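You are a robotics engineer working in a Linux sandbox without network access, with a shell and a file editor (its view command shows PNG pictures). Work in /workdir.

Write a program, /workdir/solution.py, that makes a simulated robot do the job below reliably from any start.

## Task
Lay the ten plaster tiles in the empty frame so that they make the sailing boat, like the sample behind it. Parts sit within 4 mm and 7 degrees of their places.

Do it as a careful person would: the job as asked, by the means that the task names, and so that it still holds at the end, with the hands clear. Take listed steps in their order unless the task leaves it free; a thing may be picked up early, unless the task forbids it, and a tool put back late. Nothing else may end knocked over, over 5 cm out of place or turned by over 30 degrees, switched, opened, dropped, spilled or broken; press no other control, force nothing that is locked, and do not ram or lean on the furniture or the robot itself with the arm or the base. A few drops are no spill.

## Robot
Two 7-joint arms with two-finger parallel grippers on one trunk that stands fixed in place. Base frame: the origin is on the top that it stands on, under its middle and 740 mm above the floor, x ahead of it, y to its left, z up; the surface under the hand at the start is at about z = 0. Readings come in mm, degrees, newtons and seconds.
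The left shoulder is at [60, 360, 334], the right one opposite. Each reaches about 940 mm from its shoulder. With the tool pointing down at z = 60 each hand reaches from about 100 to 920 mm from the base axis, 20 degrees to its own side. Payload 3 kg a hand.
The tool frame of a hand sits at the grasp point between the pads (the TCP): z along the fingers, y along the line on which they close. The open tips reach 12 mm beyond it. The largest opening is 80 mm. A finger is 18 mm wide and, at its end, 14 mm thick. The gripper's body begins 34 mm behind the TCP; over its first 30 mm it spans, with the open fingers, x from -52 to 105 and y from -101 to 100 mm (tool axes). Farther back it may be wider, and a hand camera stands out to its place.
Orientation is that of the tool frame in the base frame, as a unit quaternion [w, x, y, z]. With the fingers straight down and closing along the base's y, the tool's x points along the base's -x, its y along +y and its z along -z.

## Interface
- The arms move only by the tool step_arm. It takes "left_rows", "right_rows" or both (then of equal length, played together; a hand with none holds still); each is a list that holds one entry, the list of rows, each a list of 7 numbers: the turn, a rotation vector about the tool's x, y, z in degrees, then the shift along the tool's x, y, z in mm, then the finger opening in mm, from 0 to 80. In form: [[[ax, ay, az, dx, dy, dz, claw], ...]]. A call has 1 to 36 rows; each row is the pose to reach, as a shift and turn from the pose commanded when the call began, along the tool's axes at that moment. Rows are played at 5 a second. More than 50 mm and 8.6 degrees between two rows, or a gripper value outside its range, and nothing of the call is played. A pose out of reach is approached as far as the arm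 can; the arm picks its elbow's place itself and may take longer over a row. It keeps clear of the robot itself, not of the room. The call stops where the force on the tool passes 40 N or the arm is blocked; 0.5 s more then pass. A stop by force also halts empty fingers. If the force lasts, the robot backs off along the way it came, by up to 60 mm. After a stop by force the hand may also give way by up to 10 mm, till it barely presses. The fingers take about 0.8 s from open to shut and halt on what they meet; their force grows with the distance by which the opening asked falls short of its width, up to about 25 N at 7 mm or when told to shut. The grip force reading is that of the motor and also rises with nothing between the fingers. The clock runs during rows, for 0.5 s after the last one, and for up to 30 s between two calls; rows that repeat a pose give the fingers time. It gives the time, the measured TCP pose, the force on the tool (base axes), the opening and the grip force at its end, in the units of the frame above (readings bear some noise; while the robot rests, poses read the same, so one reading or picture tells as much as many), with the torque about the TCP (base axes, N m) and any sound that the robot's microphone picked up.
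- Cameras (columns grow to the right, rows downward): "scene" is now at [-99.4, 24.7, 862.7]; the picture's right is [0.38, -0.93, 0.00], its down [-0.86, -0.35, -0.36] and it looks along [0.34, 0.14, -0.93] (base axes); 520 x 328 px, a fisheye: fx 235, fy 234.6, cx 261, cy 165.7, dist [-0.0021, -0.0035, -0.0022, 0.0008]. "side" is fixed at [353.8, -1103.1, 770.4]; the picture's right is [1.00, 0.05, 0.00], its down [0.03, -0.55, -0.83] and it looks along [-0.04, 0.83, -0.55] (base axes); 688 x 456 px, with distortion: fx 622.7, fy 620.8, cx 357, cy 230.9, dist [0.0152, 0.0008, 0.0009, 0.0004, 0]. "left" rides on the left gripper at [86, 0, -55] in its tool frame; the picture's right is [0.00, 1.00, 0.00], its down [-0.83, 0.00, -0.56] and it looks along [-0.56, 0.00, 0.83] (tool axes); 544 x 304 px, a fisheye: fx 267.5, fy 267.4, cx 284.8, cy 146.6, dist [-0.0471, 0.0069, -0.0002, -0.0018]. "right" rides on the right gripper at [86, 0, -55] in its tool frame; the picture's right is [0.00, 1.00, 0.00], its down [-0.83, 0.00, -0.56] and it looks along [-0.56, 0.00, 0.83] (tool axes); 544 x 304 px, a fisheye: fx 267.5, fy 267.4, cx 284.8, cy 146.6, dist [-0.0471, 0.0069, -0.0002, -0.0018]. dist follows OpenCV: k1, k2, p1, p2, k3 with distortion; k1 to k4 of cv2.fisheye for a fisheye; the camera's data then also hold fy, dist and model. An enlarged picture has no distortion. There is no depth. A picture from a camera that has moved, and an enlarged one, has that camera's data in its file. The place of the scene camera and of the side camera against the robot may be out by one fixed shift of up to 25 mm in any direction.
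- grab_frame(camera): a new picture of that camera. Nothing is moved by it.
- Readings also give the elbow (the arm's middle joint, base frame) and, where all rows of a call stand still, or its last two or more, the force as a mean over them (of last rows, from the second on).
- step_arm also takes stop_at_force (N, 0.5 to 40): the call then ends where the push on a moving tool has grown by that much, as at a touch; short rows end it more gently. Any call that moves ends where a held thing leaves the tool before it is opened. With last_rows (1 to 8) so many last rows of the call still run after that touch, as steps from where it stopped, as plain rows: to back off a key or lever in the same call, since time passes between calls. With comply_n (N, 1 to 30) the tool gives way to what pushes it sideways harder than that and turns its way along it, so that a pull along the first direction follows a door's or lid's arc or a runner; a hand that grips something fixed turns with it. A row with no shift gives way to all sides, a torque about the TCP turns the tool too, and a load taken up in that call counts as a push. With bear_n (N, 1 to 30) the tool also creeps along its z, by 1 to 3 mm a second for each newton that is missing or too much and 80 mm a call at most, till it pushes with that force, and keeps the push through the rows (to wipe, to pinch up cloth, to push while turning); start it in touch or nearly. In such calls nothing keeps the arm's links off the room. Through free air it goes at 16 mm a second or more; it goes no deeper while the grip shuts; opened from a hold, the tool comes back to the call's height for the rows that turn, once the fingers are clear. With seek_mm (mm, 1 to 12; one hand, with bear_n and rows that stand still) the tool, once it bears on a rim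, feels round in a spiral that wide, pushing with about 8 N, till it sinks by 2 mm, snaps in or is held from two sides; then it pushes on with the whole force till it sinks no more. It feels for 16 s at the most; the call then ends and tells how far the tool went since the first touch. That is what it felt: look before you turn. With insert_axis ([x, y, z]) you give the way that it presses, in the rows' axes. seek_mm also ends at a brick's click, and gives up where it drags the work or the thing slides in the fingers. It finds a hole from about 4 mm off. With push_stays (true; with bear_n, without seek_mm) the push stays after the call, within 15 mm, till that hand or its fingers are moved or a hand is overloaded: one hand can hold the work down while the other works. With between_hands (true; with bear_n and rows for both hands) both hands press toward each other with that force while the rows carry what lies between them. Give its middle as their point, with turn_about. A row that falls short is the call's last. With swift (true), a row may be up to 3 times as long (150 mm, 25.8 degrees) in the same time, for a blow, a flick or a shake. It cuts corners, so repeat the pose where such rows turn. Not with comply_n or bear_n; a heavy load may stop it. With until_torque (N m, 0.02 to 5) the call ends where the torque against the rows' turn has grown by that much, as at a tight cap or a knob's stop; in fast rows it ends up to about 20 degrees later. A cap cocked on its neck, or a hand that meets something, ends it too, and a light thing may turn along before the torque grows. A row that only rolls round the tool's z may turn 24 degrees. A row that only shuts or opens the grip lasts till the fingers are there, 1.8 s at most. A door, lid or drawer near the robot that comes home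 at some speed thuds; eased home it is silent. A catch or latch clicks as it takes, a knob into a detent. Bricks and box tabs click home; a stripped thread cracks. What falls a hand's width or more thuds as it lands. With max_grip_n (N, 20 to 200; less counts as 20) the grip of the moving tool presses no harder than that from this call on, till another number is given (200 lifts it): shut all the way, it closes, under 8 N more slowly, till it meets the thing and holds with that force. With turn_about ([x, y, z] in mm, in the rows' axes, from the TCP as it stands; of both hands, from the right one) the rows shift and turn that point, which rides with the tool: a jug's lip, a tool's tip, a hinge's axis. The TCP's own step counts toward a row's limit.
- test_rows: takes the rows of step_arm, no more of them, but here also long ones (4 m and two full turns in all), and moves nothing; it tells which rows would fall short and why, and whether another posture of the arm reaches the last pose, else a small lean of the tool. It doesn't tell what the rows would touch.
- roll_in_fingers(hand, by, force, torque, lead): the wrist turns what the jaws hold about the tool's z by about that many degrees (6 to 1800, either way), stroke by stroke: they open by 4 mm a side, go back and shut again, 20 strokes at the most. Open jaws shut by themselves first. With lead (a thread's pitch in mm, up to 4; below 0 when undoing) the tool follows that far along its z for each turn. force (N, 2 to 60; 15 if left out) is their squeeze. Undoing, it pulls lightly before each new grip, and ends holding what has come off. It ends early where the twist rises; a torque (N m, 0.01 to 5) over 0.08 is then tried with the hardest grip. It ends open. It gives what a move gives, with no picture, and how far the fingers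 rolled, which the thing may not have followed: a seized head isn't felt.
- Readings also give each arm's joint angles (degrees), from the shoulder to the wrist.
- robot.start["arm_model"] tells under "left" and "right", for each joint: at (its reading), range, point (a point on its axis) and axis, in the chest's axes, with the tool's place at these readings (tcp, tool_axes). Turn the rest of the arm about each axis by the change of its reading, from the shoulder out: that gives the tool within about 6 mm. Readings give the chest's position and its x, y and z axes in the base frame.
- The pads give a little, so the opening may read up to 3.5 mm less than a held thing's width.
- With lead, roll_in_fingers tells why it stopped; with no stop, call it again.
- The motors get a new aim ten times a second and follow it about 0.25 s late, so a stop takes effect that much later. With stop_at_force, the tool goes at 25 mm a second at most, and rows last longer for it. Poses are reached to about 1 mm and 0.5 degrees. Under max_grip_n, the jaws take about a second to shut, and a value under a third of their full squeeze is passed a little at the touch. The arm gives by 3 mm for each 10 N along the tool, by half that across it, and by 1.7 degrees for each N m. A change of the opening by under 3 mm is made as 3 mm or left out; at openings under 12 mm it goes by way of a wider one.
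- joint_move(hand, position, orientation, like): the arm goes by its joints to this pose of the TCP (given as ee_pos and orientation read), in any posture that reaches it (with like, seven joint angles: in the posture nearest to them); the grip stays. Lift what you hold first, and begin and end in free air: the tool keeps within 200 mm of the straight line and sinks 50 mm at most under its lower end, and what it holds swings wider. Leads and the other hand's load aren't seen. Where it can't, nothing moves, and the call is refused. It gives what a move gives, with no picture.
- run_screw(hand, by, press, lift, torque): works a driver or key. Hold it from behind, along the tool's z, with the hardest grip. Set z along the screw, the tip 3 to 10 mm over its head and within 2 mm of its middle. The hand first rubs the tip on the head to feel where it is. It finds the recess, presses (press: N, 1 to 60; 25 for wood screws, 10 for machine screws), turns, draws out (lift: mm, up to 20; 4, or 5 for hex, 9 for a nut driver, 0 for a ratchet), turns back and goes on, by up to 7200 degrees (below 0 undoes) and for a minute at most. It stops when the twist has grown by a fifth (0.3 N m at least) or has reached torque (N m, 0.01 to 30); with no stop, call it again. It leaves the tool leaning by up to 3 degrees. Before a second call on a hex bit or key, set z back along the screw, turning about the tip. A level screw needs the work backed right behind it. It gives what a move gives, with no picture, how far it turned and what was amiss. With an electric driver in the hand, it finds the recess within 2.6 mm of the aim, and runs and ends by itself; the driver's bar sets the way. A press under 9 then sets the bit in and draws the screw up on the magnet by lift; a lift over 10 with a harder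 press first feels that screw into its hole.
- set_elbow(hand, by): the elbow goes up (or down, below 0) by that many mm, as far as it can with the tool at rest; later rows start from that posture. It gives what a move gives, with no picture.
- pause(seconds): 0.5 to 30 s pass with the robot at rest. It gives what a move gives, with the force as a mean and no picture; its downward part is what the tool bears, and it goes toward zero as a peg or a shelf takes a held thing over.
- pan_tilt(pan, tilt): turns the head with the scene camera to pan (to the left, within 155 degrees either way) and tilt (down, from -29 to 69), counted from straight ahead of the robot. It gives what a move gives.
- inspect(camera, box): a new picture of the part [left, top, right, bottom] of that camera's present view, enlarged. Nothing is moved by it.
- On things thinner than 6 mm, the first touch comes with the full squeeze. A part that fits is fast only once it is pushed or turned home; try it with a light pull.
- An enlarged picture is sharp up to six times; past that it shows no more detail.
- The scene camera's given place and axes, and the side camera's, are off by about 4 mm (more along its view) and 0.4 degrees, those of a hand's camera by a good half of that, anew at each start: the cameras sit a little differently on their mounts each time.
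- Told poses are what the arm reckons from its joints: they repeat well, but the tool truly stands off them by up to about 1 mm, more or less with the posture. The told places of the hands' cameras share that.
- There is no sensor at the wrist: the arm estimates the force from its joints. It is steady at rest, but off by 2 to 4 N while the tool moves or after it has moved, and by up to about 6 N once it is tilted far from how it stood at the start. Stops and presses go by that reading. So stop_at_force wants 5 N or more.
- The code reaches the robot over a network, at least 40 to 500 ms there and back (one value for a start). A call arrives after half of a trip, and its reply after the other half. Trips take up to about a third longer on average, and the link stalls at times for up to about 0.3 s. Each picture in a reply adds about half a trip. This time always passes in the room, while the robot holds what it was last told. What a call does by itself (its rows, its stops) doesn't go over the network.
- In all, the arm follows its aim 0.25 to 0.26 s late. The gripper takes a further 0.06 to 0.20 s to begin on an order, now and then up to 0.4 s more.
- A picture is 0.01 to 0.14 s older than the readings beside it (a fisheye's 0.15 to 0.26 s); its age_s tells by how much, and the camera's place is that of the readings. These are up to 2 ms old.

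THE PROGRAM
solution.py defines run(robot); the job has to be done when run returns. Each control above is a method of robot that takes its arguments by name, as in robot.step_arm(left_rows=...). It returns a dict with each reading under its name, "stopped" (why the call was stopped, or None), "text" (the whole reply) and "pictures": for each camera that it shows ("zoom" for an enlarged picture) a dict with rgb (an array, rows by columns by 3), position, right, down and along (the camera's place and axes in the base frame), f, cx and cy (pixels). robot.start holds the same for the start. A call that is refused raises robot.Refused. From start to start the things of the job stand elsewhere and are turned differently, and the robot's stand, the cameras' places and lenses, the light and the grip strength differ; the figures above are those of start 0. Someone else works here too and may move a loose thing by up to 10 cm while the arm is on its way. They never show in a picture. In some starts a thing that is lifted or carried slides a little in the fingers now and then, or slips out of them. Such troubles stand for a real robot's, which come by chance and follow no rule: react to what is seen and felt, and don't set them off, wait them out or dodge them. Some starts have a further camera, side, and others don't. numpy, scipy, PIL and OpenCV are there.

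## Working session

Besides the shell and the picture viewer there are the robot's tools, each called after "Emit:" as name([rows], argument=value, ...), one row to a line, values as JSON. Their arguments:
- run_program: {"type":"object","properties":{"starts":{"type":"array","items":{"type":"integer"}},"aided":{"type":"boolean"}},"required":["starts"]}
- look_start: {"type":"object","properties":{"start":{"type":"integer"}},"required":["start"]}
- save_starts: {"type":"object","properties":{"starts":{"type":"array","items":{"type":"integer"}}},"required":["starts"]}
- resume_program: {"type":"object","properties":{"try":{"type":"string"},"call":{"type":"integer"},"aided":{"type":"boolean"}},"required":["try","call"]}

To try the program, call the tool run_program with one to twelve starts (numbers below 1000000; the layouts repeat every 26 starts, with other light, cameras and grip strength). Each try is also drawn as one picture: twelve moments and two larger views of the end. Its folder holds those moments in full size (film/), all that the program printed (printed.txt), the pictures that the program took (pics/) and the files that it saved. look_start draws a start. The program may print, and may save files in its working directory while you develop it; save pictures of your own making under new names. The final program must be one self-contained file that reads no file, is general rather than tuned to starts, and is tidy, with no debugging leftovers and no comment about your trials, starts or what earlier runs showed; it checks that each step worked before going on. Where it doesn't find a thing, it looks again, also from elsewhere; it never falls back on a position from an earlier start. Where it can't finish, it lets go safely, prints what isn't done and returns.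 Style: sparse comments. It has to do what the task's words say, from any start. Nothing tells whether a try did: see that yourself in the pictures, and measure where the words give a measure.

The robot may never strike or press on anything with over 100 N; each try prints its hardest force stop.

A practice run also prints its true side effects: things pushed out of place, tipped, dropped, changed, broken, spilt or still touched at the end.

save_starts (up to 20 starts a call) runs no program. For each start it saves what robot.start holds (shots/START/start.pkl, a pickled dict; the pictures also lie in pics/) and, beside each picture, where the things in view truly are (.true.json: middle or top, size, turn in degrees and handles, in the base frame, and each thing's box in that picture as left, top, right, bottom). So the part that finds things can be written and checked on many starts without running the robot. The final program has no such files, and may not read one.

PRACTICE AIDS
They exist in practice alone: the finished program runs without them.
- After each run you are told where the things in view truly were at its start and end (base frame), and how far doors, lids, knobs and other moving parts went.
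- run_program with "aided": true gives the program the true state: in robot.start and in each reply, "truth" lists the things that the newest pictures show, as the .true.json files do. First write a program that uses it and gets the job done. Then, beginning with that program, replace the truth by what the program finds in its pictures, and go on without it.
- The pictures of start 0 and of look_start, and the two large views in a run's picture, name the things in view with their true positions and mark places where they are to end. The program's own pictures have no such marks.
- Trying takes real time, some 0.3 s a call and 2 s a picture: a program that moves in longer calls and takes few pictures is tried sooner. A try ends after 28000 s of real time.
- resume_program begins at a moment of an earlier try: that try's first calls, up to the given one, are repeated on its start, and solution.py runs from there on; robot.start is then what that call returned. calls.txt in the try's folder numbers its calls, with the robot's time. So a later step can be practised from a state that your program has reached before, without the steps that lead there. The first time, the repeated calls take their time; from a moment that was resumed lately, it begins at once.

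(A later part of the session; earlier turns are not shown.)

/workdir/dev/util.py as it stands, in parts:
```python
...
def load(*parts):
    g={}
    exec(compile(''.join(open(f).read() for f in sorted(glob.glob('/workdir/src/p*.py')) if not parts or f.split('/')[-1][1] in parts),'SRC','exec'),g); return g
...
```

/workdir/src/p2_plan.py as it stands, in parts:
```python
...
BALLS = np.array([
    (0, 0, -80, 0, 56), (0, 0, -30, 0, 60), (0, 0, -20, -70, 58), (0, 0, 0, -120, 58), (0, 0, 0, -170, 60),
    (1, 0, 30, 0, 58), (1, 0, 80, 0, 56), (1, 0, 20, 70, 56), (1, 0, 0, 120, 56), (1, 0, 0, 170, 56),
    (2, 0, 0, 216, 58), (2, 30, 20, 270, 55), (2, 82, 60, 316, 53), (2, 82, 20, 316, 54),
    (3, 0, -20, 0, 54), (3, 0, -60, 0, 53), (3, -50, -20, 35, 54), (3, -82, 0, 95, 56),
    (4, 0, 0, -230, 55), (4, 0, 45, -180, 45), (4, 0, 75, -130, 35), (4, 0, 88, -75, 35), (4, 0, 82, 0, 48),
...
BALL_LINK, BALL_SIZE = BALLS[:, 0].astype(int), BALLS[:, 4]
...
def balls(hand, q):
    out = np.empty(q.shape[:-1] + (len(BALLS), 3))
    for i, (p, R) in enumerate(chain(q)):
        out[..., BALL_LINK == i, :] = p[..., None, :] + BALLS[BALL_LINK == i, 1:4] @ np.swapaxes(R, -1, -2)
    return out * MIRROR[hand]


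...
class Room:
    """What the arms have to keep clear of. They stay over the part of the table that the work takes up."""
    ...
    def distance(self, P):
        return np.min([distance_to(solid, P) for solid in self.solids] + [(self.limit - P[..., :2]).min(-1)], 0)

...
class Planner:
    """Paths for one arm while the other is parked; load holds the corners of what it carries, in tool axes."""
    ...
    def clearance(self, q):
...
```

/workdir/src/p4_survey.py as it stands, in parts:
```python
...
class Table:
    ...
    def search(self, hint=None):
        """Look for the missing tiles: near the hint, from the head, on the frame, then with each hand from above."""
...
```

Emit:
run_program(starts=[103,110,112,114,115,118,119,120])

```text
start 103: the program ran to its end; ended at 468 s after 356 calls; force stops 0; side effects: none; picture: runs/029_start103/film.png
truly, at the start (base frame, mm): plaque frame middle [352.0, 95.0, 12.0], turned -92.0 degrees; sea tile middle [288.0, 310.0, 12.0], turned 77.0 degrees; sea tile middle [504.0, -91.0, 12.0], turned -58.0 degrees; wave tile middle [399.0, -306.0, 12.0], turned 115.0 degrees; wave tile middle [377.0, 361.0, 12.0], turned -77.0 degrees; hull tile middle [197.0, -33.0, 12.0], turned 58.0 degrees; sail tile middle [340.0, -171.0, 12.0], turned 31.0 degrees; sail tile middle [377.0, 253.0, 12.0], turned -167.0 degrees; sky tile middle [283.0, -316.0, 12.0], turned -56.0 degrees; sky tile middle [452.0, 387.0, 12.0], turned -116.0 degrees; sky tile middle [136.0, 182.0, 12.0], turned -121.0 degrees; sample plaque middle [573.0, 145.0, 93.0], turned -119.0 degrees; art brush middle [703.0, -375.0, 125.0], turned 5.0 degrees; art brush middle [710.0, -385.0, 126.0], turned 8.0 degrees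; art brush middle [695.0, -408.0, 126.0], turned -72.0 degrees; art brush middle [705.0, -402.0, 126.0], turned -41.0 degrees
truly, at the end (base frame, mm): plaque frame middle [352.0, 95.0, 12.0], turned -92.0 degrees; sea tile middle [304.0, 138.0, 26.0], turned -91.0 degrees; sea tile middle [303.0, 61.0, 26.0], turned -92.0 degrees; wave tile middle [330.0, 157.0, 26.0], turned -91.0 degrees; wave tile middle [330.0, 34.0, 26.0], turned -92.0 degrees; hull tile middle [331.0, 94.0, 26.0], turned -93.0 degrees; sail tile middle [378.0, 117.0, 26.0], turned -91.0 degrees; sail tile middle [375.0, 62.0, 26.0], turned -93.0 degrees; sky tile middle [364.0, 151.0, 26.0], turned -92.0 degrees; sky tile middle [399.0, 134.0, 26.0], turned -92.0 degrees; sky tile middle [380.0, 48.0, 26.0], turned -92.0 degrees
Setback: the orange-fish sea tile slipped out.
Setback: the small-cloud sky tile slipped out.
All ten tiles are laid.

start 110: the program ran to its end; ended at 530 s after 315 calls; force stops 0; side effects: none; picture: runs/029_start110/film.png
truly, at the start (base frame, mm): plaque frame middle [257.0, -21.0, 12.0], turned -143.0 degrees; sea tile middle [332.0, 327.0, 12.0], turned 70.0 degrees; sea tile middle [510.0, -208.0, 12.0], turned -65.0 degrees; wave tile middle [484.0, -305.0, 12.0], turned 127.0 degrees; wave tile middle [150.0, 200.0, 12.0], turned -78.0 degrees; hull tile middle [229.0, -222.0, 12.0], turned 93.0 degrees; sail tile middle [323.0, -205.0, 12.0], turned 73.0 degrees; sail tile middle [375.0, 192.0, 12.0], turned -161.0 degrees; sky tile middle [277.0, -361.0, 12.0], turned 6.0 degrees; sky tile middle [463.0, 267.0, 12.0], turned -101.0 degrees; sky tile middle [226.0, 204.0, 12.0], turned 11.0 degrees; art brush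 middle [703.0, -475.0, 125.0], turned 5.0 degrees; art brush middle [710.0, -485.0, 126.0], turned 8.0 degrees; art brush middle [695.0, -508.0, 126.0], turned -72.0 degrees; art brush middle [705.0, -502.0, 126.0], turned -41.0 degrees; tall glass middle [688.0, -489.0, 75.0], turned -90.0 degrees
truly, at the end (base frame, mm): plaque frame middle [257.0, -21.0, 12.0], turned -143.0 degrees; sea tile middle [259.0, 42.0, 26.0], turned -143.0 degrees; sea tile middle [199.0, -5.0, 26.0], turned -144.0 degrees; wave tile middle [291.0, 35.0, 26.0], turned -143.0 degrees; wave tile middle [195.0, -42.0, 26.0], turned -143.0 degrees; hull tile middle [243.0, -3.0, 26.0], turned -143.0 degrees; sail tile middle [288.0, -27.0, 26.0], turned -143.0 degrees; sail tile middle [245.0, -61.0, 26.0], turned -143.0 degrees; sky tile middle [306.0, 4.0, 26.0], turned -143.0 degrees; sky tile middle [315.0, -34.0, 26.0], turned -144.0 degrees; sky tile middle [236.0, -73.0, 26.0], turned -143.0 degrees
All ten tiles are laid.

start 112: the program ran to its end; ended at 1608 s after 931 calls; force stops 0; side effects: none; picture: runs/029_start112/film.png
truly, at the start (base frame, mm): plaque frame middle [292.0, 78.0, 12.0], turned -16.0 degrees; sea tile middle [331.0, 388.0, 12.0], turned 92.0 degrees; sea tile middle [461.0, -98.0, 12.0], turned -81.0 degrees; wave tile middle [370.0, -211.0, 12.0], turned 124.0 degrees; wave tile middle [264.0, 463.0, 12.0], turned -145.0 degrees; hull tile middle [216.0, -166.0, 12.0], turned 80.0 degrees; sail tile middle [344.0, -85.0, 12.0], turned 57.0 degrees; sail tile middle [386.0, 295.0, 12.0], turned -92.0 degrees; sky tile middle [155.0, -262.0, 12.0], turned -2.0 degrees; sky tile middle [403.0, 432.0, 12.0],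 turned -86.0 degrees; sky tile middle [222.0, 273.0, 12.0], turned 4.0 degrees; art brush middle [703.0, -375.0, 125.0], turned 5.0 degrees; art brush middle [710.0, -386.0, 126.0], turned 8.0 degrees; sample plaque middle [598.0, 85.0, 93.0], turned -105.0 degrees; art brush middle [705.0, -403.0, 126.0], turned -41.0 degrees; art brush middle [695.0, -409.0, 126.0], turned -72.0 degrees
truly, at the end (base frame, mm): plaque frame middle [292.0, 78.0, 12.0], turned -16.0 degrees; sea tile middle [345.0, 115.0, 26.0], turned 164.0 degrees; sea tile middle [270.0, 135.0, 26.0], turned 164.0 degrees; wave tile middle [358.0, 85.0, 26.0], turned 164.0 degrees; wave tile middle [334.0, 192.0, 10.0], turned 64.0 degrees; hull tile middle [299.0, 99.0, 26.0], turned 164.0 degrees; sail tile middle [307.0, 50.0, 26.0], turned 164.0 degrees; sail tile middle [253.0, 63.0, 26.0], turned 164.0 degrees; sky tile middle [343.0, 53.0, 26.0], turned 165.0 degrees; sky tile middle [318.0, 24.0, 26.0], turned 164.0 degrees; sky tile middle [238.0, 64.0, 26.0], turned 164.0 degrees
Setback: the star wave tile slipped out.
Setback: a tile is not in sight.
Setback: a tile is not in sight.
Setback: a tile is not in sight.
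Setback: a tile is not in sight.
Setback: a tile is not in sight.
Setback: a tile is not in sight.
Setback: a tile is not in sight.
Setback: a tile is not in sight.
Not laid: star wave tile.

start 114: the program ran to its end; ended at 110 s after 91 calls; force stops 0; side effects: none; picture: runs/029_start114/film.png
truly, at the start (base frame, mm): plaque frame middle [239.0, -75.0, 12.0], turned 180.0 degrees; sea tile middle [391.0, 294.0, 12.0], turned 63.0 degrees; sea tile middle [454.0, -304.0, 12.0], turned 68.0 degrees; wave tile middle [371.0, -414.0, 12.0], turned -94.0 degrees; wave tile middle [244.0, 272.0, 12.0], turned -176.0 degrees; hull tile middle [168.0, -258.0, 12.0], turned 98.0 degrees; sail tile middle [271.0, -224.0, 12.0], turned 70.0 degrees; sail tile middle [435.0, 12.0, 12.0], turned -104.0 degrees; sky tile middle [241.0, -403.0, 12.0], turned -37.0 degrees; sky tile middle [514.0, 135.0, 12.0], turned -100.0 degrees; sky tile middle [302.0, 120.0, 12.0], turned -13.0 degrees; art brush middle [703.0, -525.0, 125.0], turned 5.0 degrees; sample plaque middle [588.0, -127.0, 93.0], turned -100.0 degrees; art brush middle [710.0, -535.0, 126.0], turned 8.0 degrees; art brush middle [705.0, -552.0, 126.0], turned -41.0 degrees; tall glass middle [688.0, -539.0, 75.0], turned -90.0 degrees
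truly, at the end (base frame, mm): plaque frame middle [239.0, -75.0, 12.0], turned 180.0 degrees; sea tile middle [391.0, 294.0, 12.0], turned 63.0 degrees; sea tile middle [454.0, -304.0, 12.0], turned 68.0 degrees; wave tile middle [371.0, -414.0, 12.0], turned -94.0 degrees; wave tile middle [244.0, 272.0, 12.0], turned -176.0 degrees; hull tile middle [168.0, -258.0, 12.0], turned 98.0 degrees; sail tile middle [271.0, -224.0, 12.0], turned 70.0 degrees; sail tile middle [435.0, 12.0, 12.0], turned -104.0 degrees; sky tile middle [241.0, -403.0, 12.0], turned -37.0 degrees; sky tile middle [514.0, 135.0, 12.0], turned -100.0 degrees; sky tile middle [302.0, 120.0, 12.0], turned -13.0 degrees; sample plaque middle [588.0, -127.0, 93.0], turned -100.0 degrees
Setback: the arm does not get there.
Setback: the arm does not get there.
Setback: the arm does not get there.
Setback: the arm does not get there.
Setback: the arm does not get there.
Setback: the arm does not get there.
Setback: the arm does not get there.
Setback: the arm does not get there.
The hands are not yet back at the sides: the arm does not get there.
The hands are not yet back at the sides: the arm does not get there.
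The hands are not yet back at the sides: the arm does not get there.
Not laid: orange-fish sea tile, white-fish sea tile, shell wave tile, star wave tile, hull tile, small-cloud sky tile, large-cloud sky tile, sun sky tile, heart sail tile, flower sail tile.

start 115: the program ran to its end; ended at 530 s after 398 calls; force stops 0; side effects: none; picture: runs/029_start115/film.png
truly, at the start (base frame, mm): plaque frame middle [256.0, 57.0, 12.0], turned -169.0 degrees; sea tile middle [321.0, 418.0, 12.0], turned 88.0 degrees; sea tile middle [411.0, -168.0, 12.0], turned -99.0 degrees; wave tile middle [291.0, -272.0, 12.0], turned 98.0 degrees; wave tile middle [254.0, 410.0, 12.0], turned -176.0 degrees; hull tile middle [196.0, -132.0, 12.0], turned 70.0 degrees; sail tile middle [300.0, -157.0, 12.0], turned 141.0 degrees; sail tile middle [322.0, 309.0, 12.0], turned 98.0 degrees; sky tile middle [209.0, -295.0, 12.0], turned 122.0 degrees; sky tile middle [517.0, 320.0, 12.0], turned -86.0 degrees; sky tile middle [224.0, 263.0, 12.0], turned 15.0 degrees; art brush middle [703.0, -375.0, 125.0], turned 5.0 degrees; art brush middle [710.0, -385.0, 126.0], turned 8.0 degrees; art brush middle [695.0, -408.0, 126.0], turned -72.0 degrees; art brush middle [705.0, -402.0, 126.0], turned -41.0 degrees; tall glass middle [688.0, -389.0, 75.0], turned -90.0 degrees
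truly, at the end (base frame, mm): plaque frame middle [257.0, 56.0, 12.0], turned -169.0 degrees; sea tile middle [288.0, 113.0, 26.0], turned -169.0 degrees; sea tile middle [213.0, 97.0, 26.0], turned -170.0 degrees; wave tile middle [312.0, 92.0, 26.0], turned -170.0 degrees; wave tile middle [192.0, 65.0, 26.0], turned -169.0 degrees; hull tile middle [253.0, 78.0, 26.0], turned -170.0 degrees; sail tile middle [282.0, 37.0, 26.0], turned -169.0 degrees; sail tile middle [228.0, 26.0, 26.0], turned -169.0 degrees; sky tile middle [313.0, 57.0, 26.0], turned -169.0 degrees; sky tile middle [304.0, 19.0, 26.0], turned -169.0 degrees; sky tile middle [216.0, 19.0, 26.0], turned -169.0 degrees
Setback: the fingers did not close on the relief.
All ten tiles are laid.

start 118: the program ran to its end; ended at 461 s after 330 calls; force stops 0; side effects: none; picture: runs/029_start118/film.png
truly, at the start (base frame, mm): plaque frame middle [288.0, 57.0, 12.0], turned 168.0 degrees; sea tile middle [356.0, 378.0, 12.0], turned 98.0 degrees; sea tile middle [429.0, -181.0, 12.0], turned -94.0 degrees; wave tile middle [401.0, -306.0, 12.0], turned 109.0 degrees; wave tile middle [230.0, 345.0, 12.0], turned 88.0 degrees; hull tile middle [186.0, -186.0, 12.0], turned 107.0 degrees; sail tile middle [330.0, -148.0, 12.0], turned -8.0 degrees; sail tile middle [475.0, 188.0, 12.0], turned -166.0 degrees; sky tile middle [226.0, -322.0, 12.0], turned -158.0 degrees; sky tile middle [510.0, 292.0, 12.0], turned -107.0 degrees; sky tile middle [177.0, 239.0, 12.0], turned -4.0 degrees; art brush middle [703.0, -375.0, 125.0], turned 5.0 degrees; art brush middle [710.0, -385.0, 126.0], turned 8.0 degrees; art brush middle [695.0, -408.0, 126.0], turned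 -72.0 degrees; art brush middle [705.0, -402.0, 126.0], turned -41.0 degrees; tall glass middle [688.0, -389.0, 75.0], turned -90.0 degrees
truly, at the end (base frame, mm): plaque frame middle [288.0, 57.0, 12.0], turned 168.0 degrees; sea tile middle [339.0, 97.0, 26.0], turned 168.0 degrees; sea tile middle [263.0, 111.0, 26.0], turned 168.0 degrees; wave tile middle [353.0, 68.0, 26.0], turned 167.0 degrees; wave tile middle [233.0, 89.0, 26.0], turned 169.0 degrees; hull tile middle [292.0, 78.0, 26.0], turned 168.0 degrees; sail tile middle [305.0, 28.0, 26.0], turned 168.0 degrees; sail tile middle [251.0, 39.0, 26.0], turned 168.0 degrees; sky tile middle [341.0, 35.0, 26.0], turned 168.0 degrees; sky tile middle [318.0, 4.0, 26.0], turned 168.0 degrees; sky tile middle [236.0, 38.0, 26.0], turned 168.0 degrees
All ten tiles are laid.

start 119: the program ran to its end; ended at 565 s after 396 calls; force stops 0; side effects: none; picture: runs/029_start119/film.png
truly, at the start (base frame, mm): plaque frame middle [327.0, -81.0, 12.0], turned 54.0 degrees; sea tile middle [336.0, 231.0, 12.0], turned 87.0 degrees; sea tile middle [441.0, -282.0, 12.0], turned -123.0 degrees; wave tile middle [437.0, -375.0, 12.0], turned -80.0 degrees; wave tile middle [161.0, 262.0, 12.0], turned 139.0 degrees; hull tile middle [138.0, -224.0, 12.0], turned 57.0 degrees; sail tile middle [269.0, -286.0, 12.0], turned 30.0 degrees; sail tile middle [301.0, 132.0, 12.0], turned -137.0 degrees; sky tile middle [270.0, -386.0, 12.0], turned -98.0 degrees; sky tile middle [394.0, 247.0, 12.0], turned -92.0 degrees; sky tile middle [135.0, 87.0, 12.0], turned -11.0 degrees; sample plaque middle [569.0, 46.0, 93.0], turned -68.0 degrees; art brush middle [703.0, -525.0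, 125.0], turned 5.0 degrees; art brush middle [695.0, -559.0, 126.0], turned -72.0 degrees; art brush middle [710.0, -536.0, 126.0], turned 8.0 degrees; art brush middle [705.0, -553.0, 126.0], turned -41.0 degrees
truly, at the end (base frame, mm): plaque frame middle [327.0, -80.0, 12.0], turned 54.0 degrees; sea tile middle [312.0, -18.0, 26.0], turned -126.0 degrees; sea tile middle [267.0, -81.0, 26.0], turned -126.0 degrees; wave tile middle [343.0, -17.0, 26.0], turned -127.0 degrees; wave tile middle [275.0, -119.0, 26.0], turned -126.0 degrees; hull tile middle [311.0, -68.0, 26.0], turned -127.0 degrees; sail tile middle [361.0, -78.0, 26.0], turned -126.0 degrees; sail tile middle [328.0, -121.0, 26.0], turned -126.0 degrees; sky tile middle [369.0, -42.0, 26.0], turned -126.0 degrees; sky tile middle [387.0, -75.0, 26.0], turned -126.0 degrees; sky tile middle [323.0, -135.0, 26.0], turned -126.0 degrees
Setback: the tile is not seen in the fingers.
All ten tiles are laid.

start 120: the program ran to its end; ended at 440 s after 350 calls; force stops 0; side effects: none; picture: runs/029_start120/film.png
truly, at the start (base frame, mm): plaque frame middle [264.0, -21.0, 12.0], turned -153.0 degrees; sea tile middle [402.0, 285.0, 12.0], turned 91.0 degrees; sea tile middle [515.0, -167.0, 12.0], turned -80.0 degrees; wave tile middle [473.0, -334.0, 12.0], turned 34.0 degrees; wave tile middle [108.0, 174.0, 12.0], turned 31.0 degrees; hull tile middle [216.0, -232.0, 12.0], turned 70.0 degrees; sail tile middle [364.0, -224.0, 12.0], turned 86.0 degrees; sail tile middle [320.0, 162.0, 12.0], turned -152.0 degrees; sky tile middle [279.0, -409.0, 12.0], turned 91.0 degrees; sky tile middle [471.0, 319.0, 12.0], turned -110.0 degrees; sky tile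 middle [222.0, 164.0, 12.0], turned 4.0 degrees; sample plaque middle [571.0, 52.0, 93.0], turned -100.0 degrees; art brush middle [703.0, -475.0, 125.0], turned 5.0 degrees; art brush middle [695.0, -508.0, 126.0], turned -72.0 degrees; art brush middle [710.0, -485.0, 126.0], turned 8.0 degrees; art brush middle [705.0, -502.0, 126.0], turned -41.0 degrees
truly, at the end (base frame, mm): plaque frame middle [265.0, -21.0, 12.0], turned -153.0 degrees; sea tile middle [279.0, 42.0, 26.0], turned -152.0 degrees; sea tile middle [210.0, 6.0, 26.0], turned -153.0 degrees; wave tile middle [309.0, 28.0, 26.0], turned -153.0 degrees; wave tile middle [203.0, -29.0, 26.0], turned -151.0 degrees; hull tile middle [256.0, -2.0, 26.0], turned -154.0 degrees; sail tile middle [296.0, -34.0, 26.0], turned -152.0 degrees; sail tile middle [247.0, -58.0, 26.0], turned -152.0 degrees; sky tile middle [318.0, -5.0, 26.0], turned -153.0 degrees; sky tile middle [320.0, -43.0, 26.0], turned -152.0 degrees; sky tile middle [238.0, -67.0, 26.0], turned -153.0 degrees
All ten tiles are laid.
```

```bash
cd /workdir; cut -c1-260 runs/029_start114/log.txt | head -30; echo; head -30 runs/029_start114/calls.txt | cut -c1-300; echo; grep -n -B8 -A14 "slipped" runs/029_start112/log.txt | cut -c1-220
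```

```text
[12 p6 10s] scene frame 0.57
[23 p9 33s] calibrated left [ 1.97  0.73 -1.2  -0.02 -0.03  0.02 -0.94  1.86 -0.03] 0.26 3
[38 p12 62s] calibrated right [-0.69 -1.2  -5.76  0.05  0.08  0.2   3.99 -1.28 -0.14] 0.56 3
[38 p12 62s] found flower sail tile 0.9 [421.01  22.73]
[38 p12 62s] found sun sky tile 0.85 [310.8  122.92]
[38 p12 62s] found star wave tile 0.84 [238.06 272.06]
[38 p12 62s] found hull tile 0.84 [ 167.1  -257.53]
[38 p12 62s] found large-cloud sky tile 0.83 [516.66 140.19]
[38 p12 62s] found white-fish sea tile 0.78 [ 455.54 -300.18]
[38 p12 62s] found orange-fish sea tile 0.71 [387.19 290.61]
[38 p12 62s] found shell wave tile 0.7 [ 370.09 -409.22]
[38 p12 62s] found heart sail tile 0.57 [ 286.59 -218.9 ]
[38 p12 62s] found small-cloud sky tile 0.35 [ 237.36 -397.47]
[46 p16 74s] scene frame 0.71
[46 p16 74s] found small-cloud sky tile 0.32 [ 237.2  -397.19]
[57 p18 93s] REFUSED joint_move it found no way there; nothing moved
[57 p18 93s] refused leg left [ 48.   64.5  50.8  58.7 -46.6  74.7  57.4] [ 44.94  78.16  76.37  55.11 -72.48  85.88  28.  ] [ 267.3  -386.4   169.9   -33.97   -0.25] [ 237.2  -397.19  170.    -70.     -0.  ]
[58 p18 93s] REFUSED joint_move it found no way there; nothing moved
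[58 p18 93s] refused leg left [ 48.   64.5  50.8  58.7 -46.6  74.7  57.4] [ 46.47  71.33  63.59  56.9  -59.54  80.29  42.7 ] [ 267.3  -386.4   169.9   -33.97   -0.25] [ 240.76 -392.63  165.18  -53.45    0.43]
[60 p18 95s] REFUSED joint_move it found no way there; nothing moved
[60 p18 95s] refused leg left [ 43.6  81.9  82.6  55.8 -79.1  89.3  45.2] [ 44.94  78.16  76.37  55.11 -72.48  85.88  28.  ] [ 240.1  -392.3   165.3   -53.49    0.62] [ 237.2  -397.19  170.    -70.     -0.  ]
[61 p18 97s] TROUBLE the arm does not get there 
[62 p18 97s] REFUSED joint_move it found no way there; nothing moved
[62 p18 97s] refused leg left [ 43.5  89.3  95.4  55.6 -92.3  94.9  37.5] [ 44.99  75.7   71.87  56.17 -67.89  83.59  36.  ] [ 238.7  -395.1   167.4   -61.59    0.1 ] [ 238.7  -395.1   167.4   -61.59    0.1 ]
[63 p18 97s] REFUSED joint_move it found no way there; nothing moved
[63 p18 97s] refused leg left [ 43.5  89.3  95.4  55.6 -92.3  94.9  37.5] [ 44.24  82.5   83.63  55.89 -80.1   89.24  36.75] [ 238.7  -395.1   167.4   -61.59    0.1 ] [ 228.99 -396.27  165.92  -62.87    0.29]
[64 p18 99s] TROUBLE the arm does not get there 
[65 p18 99s] REFUSED joint_move it found no way there; nothing moved
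[65 p18 99s] refused leg left [ 43.5  89.3  95.4  55.6 -92.3  94.9  37.6] [ 45.11  75.33  71.19  56.21 -67.19  83.28  36.  ] [ 238.7  -395.1   167.4   -61.49    0.1 ] [ 238.7  -395.1   167.4   -61.49    0.1 ]
[66 p18 99s] REFUSED joint_move it found no way there; nothing moved

1 0.1 s grab_frame
2 0.3 s grab_frame
3 1.9 s step_arm
4 4.5 s joint_move
5 6.3 s step_arm
6 8.0 s joint_move
7 9.3 s pan_tilt
8 10.4 s pause
9 10.6 s grab_frame
10 10.8 s inspect
11 11.0 s inspect
12 11.2 s inspect
13 16.8 s joint_move
14 18.8 s joint_move
15 19.6 s step_arm
16 19.8 s inspect
17 24.9 s joint_move
18 26.9 s joint_move
19 27.8 s step_arm
20 27.9 s inspect
21 31.8 s joint_move
22 32.7 s step_arm
23 32.8 s inspect
24 36.7 s joint_move
25 38.4 s joint_move
26 41.1 s joint_move
27 42.2 s joint_move
28 43.1 s step_arm
29 43.2 s inspect
30 48.1 s joint_move

100-[219 p65 385s]   check 1 shell wave t 1.0 [-0.47 -1.46 -0.05  0.02  0.03  0.47] 0.07 [0.7  0.39 0.48 0.49 0.49 1.16]
101-[219 p65 385s]   check 1 small-cloud  0.6 [-0.69 -0.03 -0.02  0.01  0.02  0.26] 0.03 [0.58 0.33 0.47 0.49 0.48 0.67]
102-[219 p65 385s]   check 1 large-cloud  0.95 [-0.77  1.01  0.16 -0.02  0.09 -0.14] 0.22 [0.39 0.15 0.42 0.5  0.48 0.29]
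103-[219 p65 385s] plan star wave tile left 110 37.0 [-22.27  -1.98  10.63 168.41 -36.88  46.86 -14.  ] [365. 210.   0.]
104-[223 p66 395s] look star wave tile 0.91 [ 0.58 -0.85  0.    0.    0.    0.42]
105-[228 p66 404s] grip 17.3 18.65 [ 0.5   0.11 -0.25 -0.04 -0.14 -0.27] [0.5, 0.8, 2.4]
106-[229 p67 404s] gripped 0.85 [ 1.13 -0.71  0.02 -0.   -0.01  0.62] [0.19 0.37 0.3  0.3  0.3  1.12] 1
107-[232 p67 411s] STOPPED joint_move stopped (left hand): the held thing left the tool; the commanded pose is now the measured one
108:[233 p67 414s] TROUBLE the star wave tile slipped out 
109-[244 p70 434s] locate star wave tile 0.14 [np.float64(0.11), np.float64(0.14), np.float64(0.16), np.float64(0.15)] [339.61 199.94  -1.05  14.54 -31.   -53.55] 32.96
110-[252 p74 444s] scene frame 0.69
111-[263 p77 467s] locate star wave tile 0.22 [np.float64(0.17), np.float64(0.15), np.float64(0.15), np.float64(0.18)] [319.12 175.37  -1.94 -38.11  13.58   4.06] 40.44
112-[295 p89 517s] found star wave tile 0.22 [329.28 182.99]
113-[307 p92 541s] locate star wave tile 0.15 [np.float64(0.14), np.float64(0.16), np.float64(0.14), np.float64(0.15)] [ 382.55   69.6    -1.17  -25.68   10.83 -167.59] 18.81
114-[307 p92 541s] plan sun sky tile right 123 0.0 [ 47.74  44.71  30.64  99.11 -30.62  44.75 -34.  ] [227.37  61.42  14.  ]
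115-[311 p93 550s] look sun sky tile 0.65 [-0.49 -0.84  0.18  0.01 -0.   -0.06]
116-[316 p93 559s] grip 27.1 27.33 [ 0.14 -0.37 -0.2   0.    0.    0.12] [2.2, -0.8, 1.5]
117-[317 p94 559s] gripped 0.94 [-0.39 -0.35  0.04 -0.02 -0.01 -0.14] [0.22 0.15 0.26 0.3  0.24 0.33] 1
118-[322 p95 570s] held 0.9 0.52 [-1.28 -0.43 -0.32 -0.07 -0.27  0.09] h0 0.8
119-[323 p96 570s] frame 0.82 [-0.58 -0.21  0.16  0.01 -0.06 -0.16] [0.09 0.15 0.2  0.14 0.1  0.12]
120-[323 p96 570s] seats [-2.  -2.6] [0.8 0.8] 3.02 0.33
121-[325 p97 574s] held 0.8 0.7 [-0.38 -0.62 -1.53  0.03 -1.4  -0.31] h0 0.78
122-[326 p98 574s] frame 0.85 [-0.09 -0.1   0.16  0.01  0.03 -0.06] [0.08 0.17 0.19 0.14 0.09 0.11]
```

View /workdir/runs/029_start112/film.png

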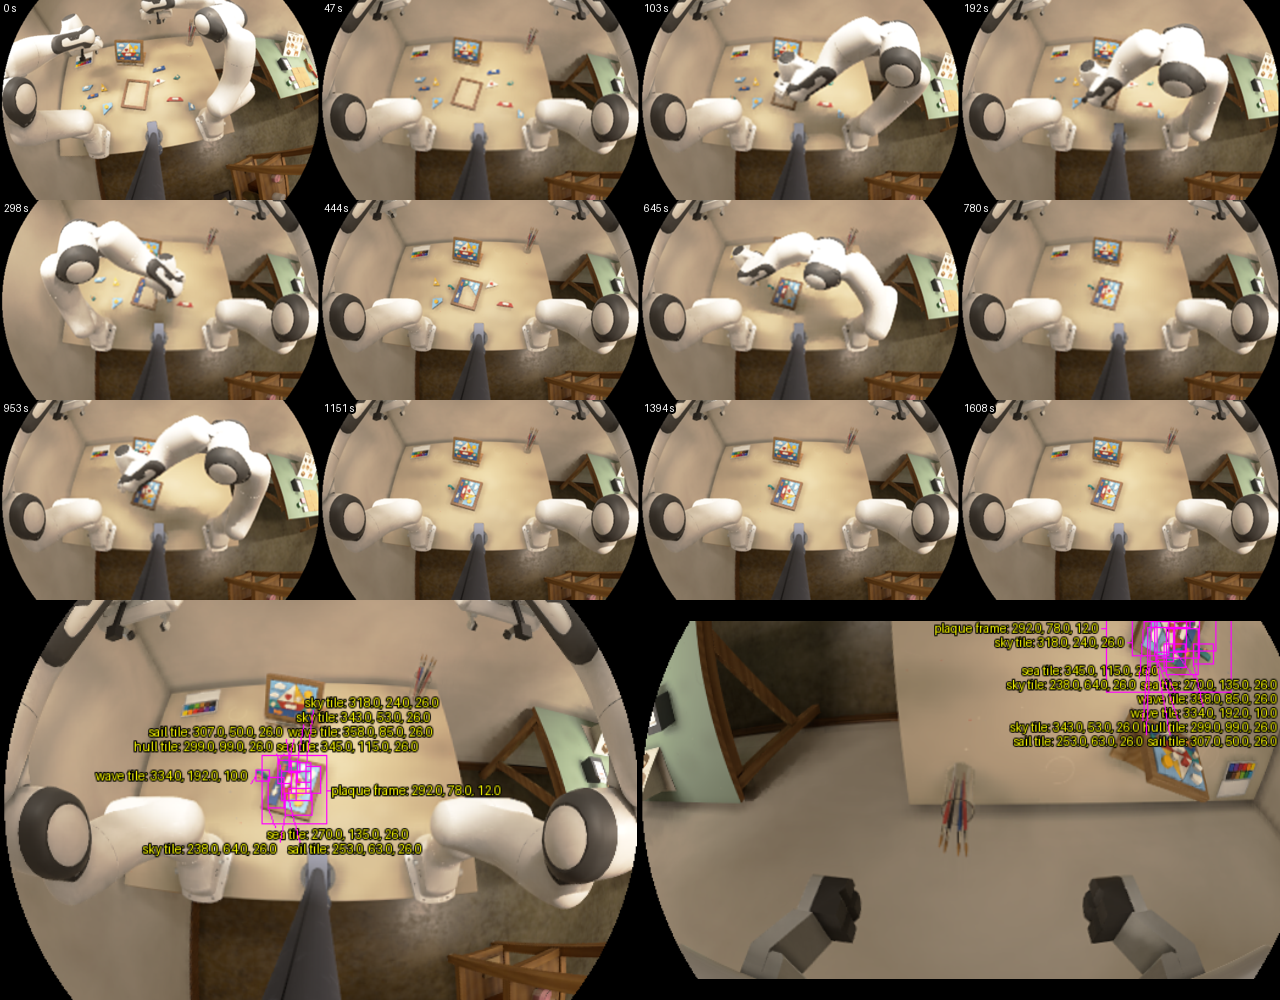

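```bash
cd /workdir && cat pv.py; ls runs/029_start112/pics | grep png | sed -n 64,82p; python pv.py 029_start112:66,67,68,69,75,76
```

```text
import sys,glob,cv2,numpy as np
def sheet(ims,cols=3,w=480,out='/workdir/v.png'):
    ims=[cv2.resize(i,None,fx=min(w/i.shape[1],w*.8/i.shape[0]),fy=min(w/i.shape[1],w*.8/i.shape[0]),interpolation=cv2.INTER_AREA) for i in ims]
    cols=min(cols,len(ims)); rows=[]
    for k in range(0,len(ims),cols):
        r=ims[k:k+cols]; H=max(i.shape[0] for i in r); o=np.zeros((H,cols*w,3),np.uint8)
        for j,i in enumerate(r): o[:i.shape[0],j*w:j*w+i.shape[1]]=i[:,:w]
        rows.append(o)
    cv2.imwrite(out,np.vstack(rows))
if __name__=='__main__':
    ims=[]
    for a in sys.argv[1:]:
        run,ns=a.split(':')
        for n in ns.split(','):
            im=cv2.imread(glob.glob(f'/workdir/runs/{run}/pics/{int(n):03d}_*.png')[0]); cv2.putText(im,n,(3,18),0,.7,(0,255,0),2); ims.append(im)
    sheet(ims)
243_zoom.png
244_left.png
247_zoom.png
248_left.png
254_zoom.png
255_left.png
260_zoom.png
266_zoom.png
276_zoom.png
279_zoom.png
282_zoom.png
288_scene.png
289_zoom.png
290_zoom.png
291_zoom.png
295_zoom.png
299_zoom.png
302_zoom.png
308_zoom.pngTraceback (most recent call last):
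  File "/workdir/pv.py", line 15, in <module>
    im=cv2.imread(glob.glob(f'/workdir/runs/{run}/pics/{int(n):03d}_*.png')[0]); cv2.putText(im,n,(3,18),0,.7,(0,255,0),2); ims.append(im)
                  ~~~~~~~~~~~~~~~~~~~~~~~~~~~~~~~~~~~~~~~~~~~~~~~~~~~~~~~~~^^^
IndexError: list index out of range
```

```bash
cd /workdir && ls runs/029_start112/pics | grep png | awk -F_ '$1>=220 && $1<=268' | tr '\n' ' '; ls runs/029_start112/pics | grep png | wc -l; sed -n 220,250p runs/029_start112/calls.txt | tr '\n' ';'; grep -n "plan star" runs/029_start112/log.txt
```

```text
220_left.png 227_zoom.png 228_left.png 233_zoom.png 239_zoom.png 243_zoom.png 244_left.png 247_zoom.png 248_left.png 254_zoom.png 255_left.png 260_zoom.png 266_zoom.png 308
220 393.5 s joint_move;221 394.7 s step_arm;222 395.2 s inspect;223 397.2 s step_arm;224 399.1 s step_arm;225 400.5 s step_arm;226 402.1 s step_arm;227 403.8 s step_arm;228 404.3 s inspect;229 406.8 s step_arm;230 409.6 s joint_move;231 411.4 s joint_move;232 413.5 s step_arm;233 416.7 s joint_move;234 420.3 s joint_move;235 422.5 s joint_move;236 423.7 s step_arm;237 424.3 s inspect;238 427.9 s joint_move;239 429.1 s step_arm;240 429.6 s inspect;241 432.9 s joint_move;242 434.1 s step_arm;243 434.6 s inspect;244 438.8 s joint_move;245 440.8 s joint_move;246 442.3 s pan_tilt;247 443.7 s pause;248 444.2 s grab_frame;249 444.9 s inspect;250 445.7 s inspect;103:[219 p65 385s] plan star wave tile left 110 37.0 [-22.27  -1.98  10.63 168.41 -36.88  46.86 -14.  ] [365. 210.   0.]
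```

```bash
cd /workdir && N=$(ls runs/029_start112/pics | grep png | sed -n '68,73p' | cut -c1-3 | paste -sd,) && echo $N && python pv.py 029_start112:260,266,276,279,282,295
```

```text
254,255,260,266,276,279
```

View /workdir/v.png

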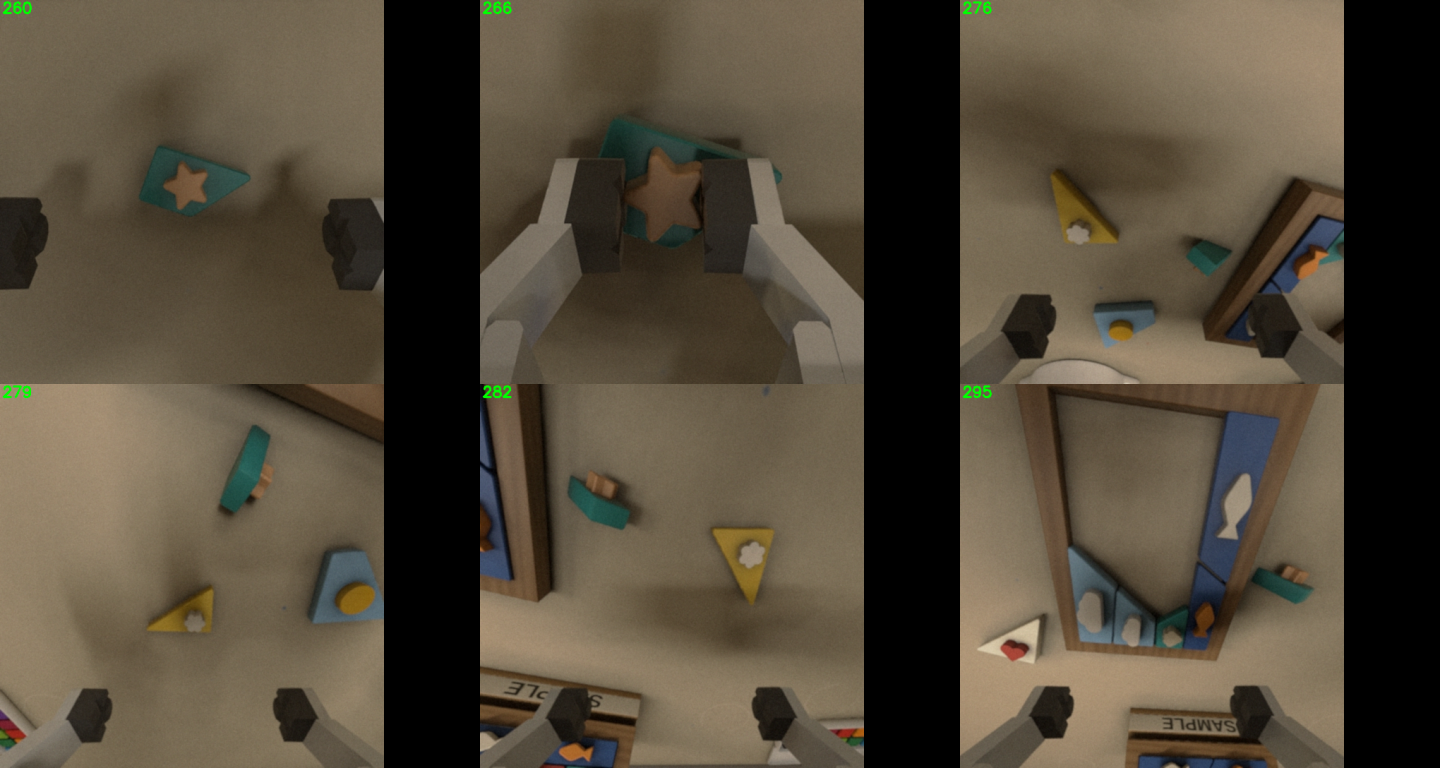

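```bash
cd /workdir && python - <<'EOF'
import glob,re
for f in sorted(glob.glob('runs/*/log.txt')):
    L=open(f).read().split('\n')
    for i,l in enumerate(L):
        if 'TROUBLE' in l and 'slipped' in l:
            p=[x for x in L[:i] if ' plan ' in x][-1]; n=[x for x in L[i:i+6] if ' locate ' in x or 'found' in x]
            m=re.search(r'plan (.*) tile (\w+) (\S+) (\S+)',p)
            st=[x for x in L[i-3:i] if 'STOPPED' in x]
            print(f[5:-8],m.groups() if m else p[:60],'|',st[0].split()[4] if st else '-','|',re.sub(r'\[np.*?\] ','',n[0].split('tile',1)[1])[:90] if n else None)
EOF
python - <<'EOF'
from dev.util import *
g=load(); globals().update({k:v for k,v in g.items() if not k.startswith('__')})
P=Planner(Room(),'left')
for q in ([48,64.5,50.8,58.7,-46.6,74.7,57.4],[46.47,71.33,63.59,56.9,-59.54,80.29,42.7],[43.6,81.9,82.6,55.8,-79.1,89.3,45.2],[43.5,89.3,95.4,55.6,-92.3,94.9,37.5],[44.94,78.16,76.37,55.11,-72.48,85.88,28.]):
    q=np.array(q,float); B=balls('left',q); D=cdist(B,P.other)-BALL_SIZE-BALL_SIZE[:,None]; i,j=np.unravel_index(D.argmin(),D.shape)
    r=(P.room.distance(B)-BALL_SIZE); r[BALL_LINK<2]=999
    print(P.clearance(q[None]),D.min().round(),BALLS[i],BALLS[j],r.min().round(),BALLS[r.argmin()])
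EOF
grep -h "refused leg" runs/02[4-9]*/log.txt | grep -v "left \[ 4[0-9]" | cut -c1-230 | head -20; grep -c "refused leg" runs/02[4-9]*/log.txt | grep -v ":0"
```

```text
023_start29 ('hull', 'left', '90', '-22.0') | step_arm |  0.78 [ 104.24 -217.95   -0.78    0.2    -0.23  118.34] 0.25
024_start56 ('heart sail', 'left', '312', '0.0') | joint_move |  0.24 [333.26 -33.09  15.04  21.56 -49.19 138.74] 40.69
024_start57 ('large-cloud sky', 'right', '180', '0.0') | joint_move |  0.52 [319.13 216.24   0.43   0.67   0.86 -39.43] 1.06
024_start57 ('heart sail', 'left', '312', '0.0') | joint_move |  0.36 [254.18 -28.41  24.64 -12.23  -0.96  13.33] 12.24
024_start58 ('orange-fish sea', 'right', '0', '0.0') | step_arm |  0.55 [330.65 330.98  -0.78   6.12   3.85  63.39] 6.87
024_start58 ('heart sail', 'left', '132', '0.0') | step_arm |  0.57 [ 345.01 -194.59   -0.1    -0.71   -1.91   75.48] 1.9
024_start59 ('heart sail', 'left', '312', '0.0') | step_arm |  0.57 [ 331.23 -276.58   -0.26    0.29   -0.57   84.04] 0.58
024_start63 ('large-cloud sky', 'left', '0', '0.0') | step_arm |  0.82 [522.03 330.05  -0.48   0.58  -0.18 -85.85] 0.55
026_start80 ('orange-fish sea', 'right', '180', '0.0') | step_arm |  0.65 [326.44 290.58  -0.69  -1.42  -1.12  95.53] 1.61
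026_start80 ('large-cloud sky', 'left', '270', '0.0') | joint_move |  0.0 [] None None
026_start93 ('hull', 'right', '180', '0.0') | joint_move |  0.59 [286.98 -43.76  27.95   1.58  -0.1  -44.69] 1.54
026_start94 ('white-fish sea', 'right', '201', '0.0') | step_arm |  0.68 [ 516.48 -173.45   -0.48    0.24    0.36  -80.44] 0.4
026_start94 ('small-cloud sky', 'left', '180', '-12.0') | step_arm |  0.78 [ 269.66 -419.42    0.36   -0.17   -0.53   67.59] 0.53
026_start94 ('large-cloud sky', 'left', '180', '0.0') | step_arm |  0.82 [ 478.39  324.48    0.18   -0.38    0.93 -106.47] 0.86
028_start103 ('small-cloud sky', 'left', '0', '0.0') | step_arm |  0.0 [] None None
028_start103 ('large-cloud sky', 'left', '90', '0.0') | step_arm |  0.0 None None
028_start97 ('hull', 'right', '0', '0.0') | step_arm |  0.71 [197.97 -49.53   0.17   0.34  -0.3   78.26] 0.42
028_start97 ('flower sail', 'left', '210', '0.0') | step_arm |  0.81 [ 387.75  404.63   -0.54    0.39   -2.01 -137.41] 1.59
028_start98 ('small-cloud sky', 'left', '240', '-30.0') | - | None
029_start103 ('orange-fish sea', 'right', '90', '0.0') | step_arm |  0.69 [289.59 301.53   0.2    0.83   0.56  83.27] 0.92
029_start103 ('small-cloud sky', 'left', '0', '0.0') | step_arm |  0.87 [ 276.94 -294.2     0.58   -1.29    0.02  -54.16] 1.25
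029_start112 ('star wave', 'left', '110', '37.0') | joint_move |  0.14 [339.61 199.94  -1.05  14.54 -31.   -53.55] 32.96
[30.93] 31.0 [ 4.  0. 82.  0. 48.] [ 1.  0. 80.  0. 56.] 62.0 [  7.  86.   0. -55.  22.]
[12.89] 13.0 [ 4.  0. 82.  0. 48.] [ 1.  0. 80.  0. 56.] 52.0 [ 7.  0. 38. -8. 14.]
[15.72] 16.0 [ 4.  0. 82.  0. 48.] [ 1.  0. 80.  0. 56.] 51.0 [ 7.  0. 38. -8. 14.]
[17.03] 17.0 [ 4.  0. 82.  0. 48.] [ 1.  0. 80.  0. 56.] 49.0 [ 7.  0. 38. -8. 14.]
[14.] 14.0 [ 4.  0. 82.  0. 48.] [ 1.  0. 80.  0. 56.] 45.0 [ 7.  0. 38. -8. 14.]
[143 p45 258s] refused leg left [  51.4   30.4   23.1  122.6   43.2   28.1 -114.4] [  59.56   37.36   16.64  108.56   42.17   42.51 -122.  ] [ 181.4  -208.8    82.7  -146.87  -31.18] [ 150.34 -259.93   81.9  -161.36  -37.  ]
[100 p32 150s] refused leg right [ -0.2 -34.8   0.2 114.8  -0.1 100.2   0. ] [ 13.07   1.27 -14.87 160.69   1.02  18.09 -52.  ] [ 398.3  -359.6   581.4     0.      0.23] [ 434.59 -373.39  101.74   49.24    0.01]
runs/029_start112/log.txt:1
runs/029_start114/log.txt:23
runs/029_start119/log.txt:1
```

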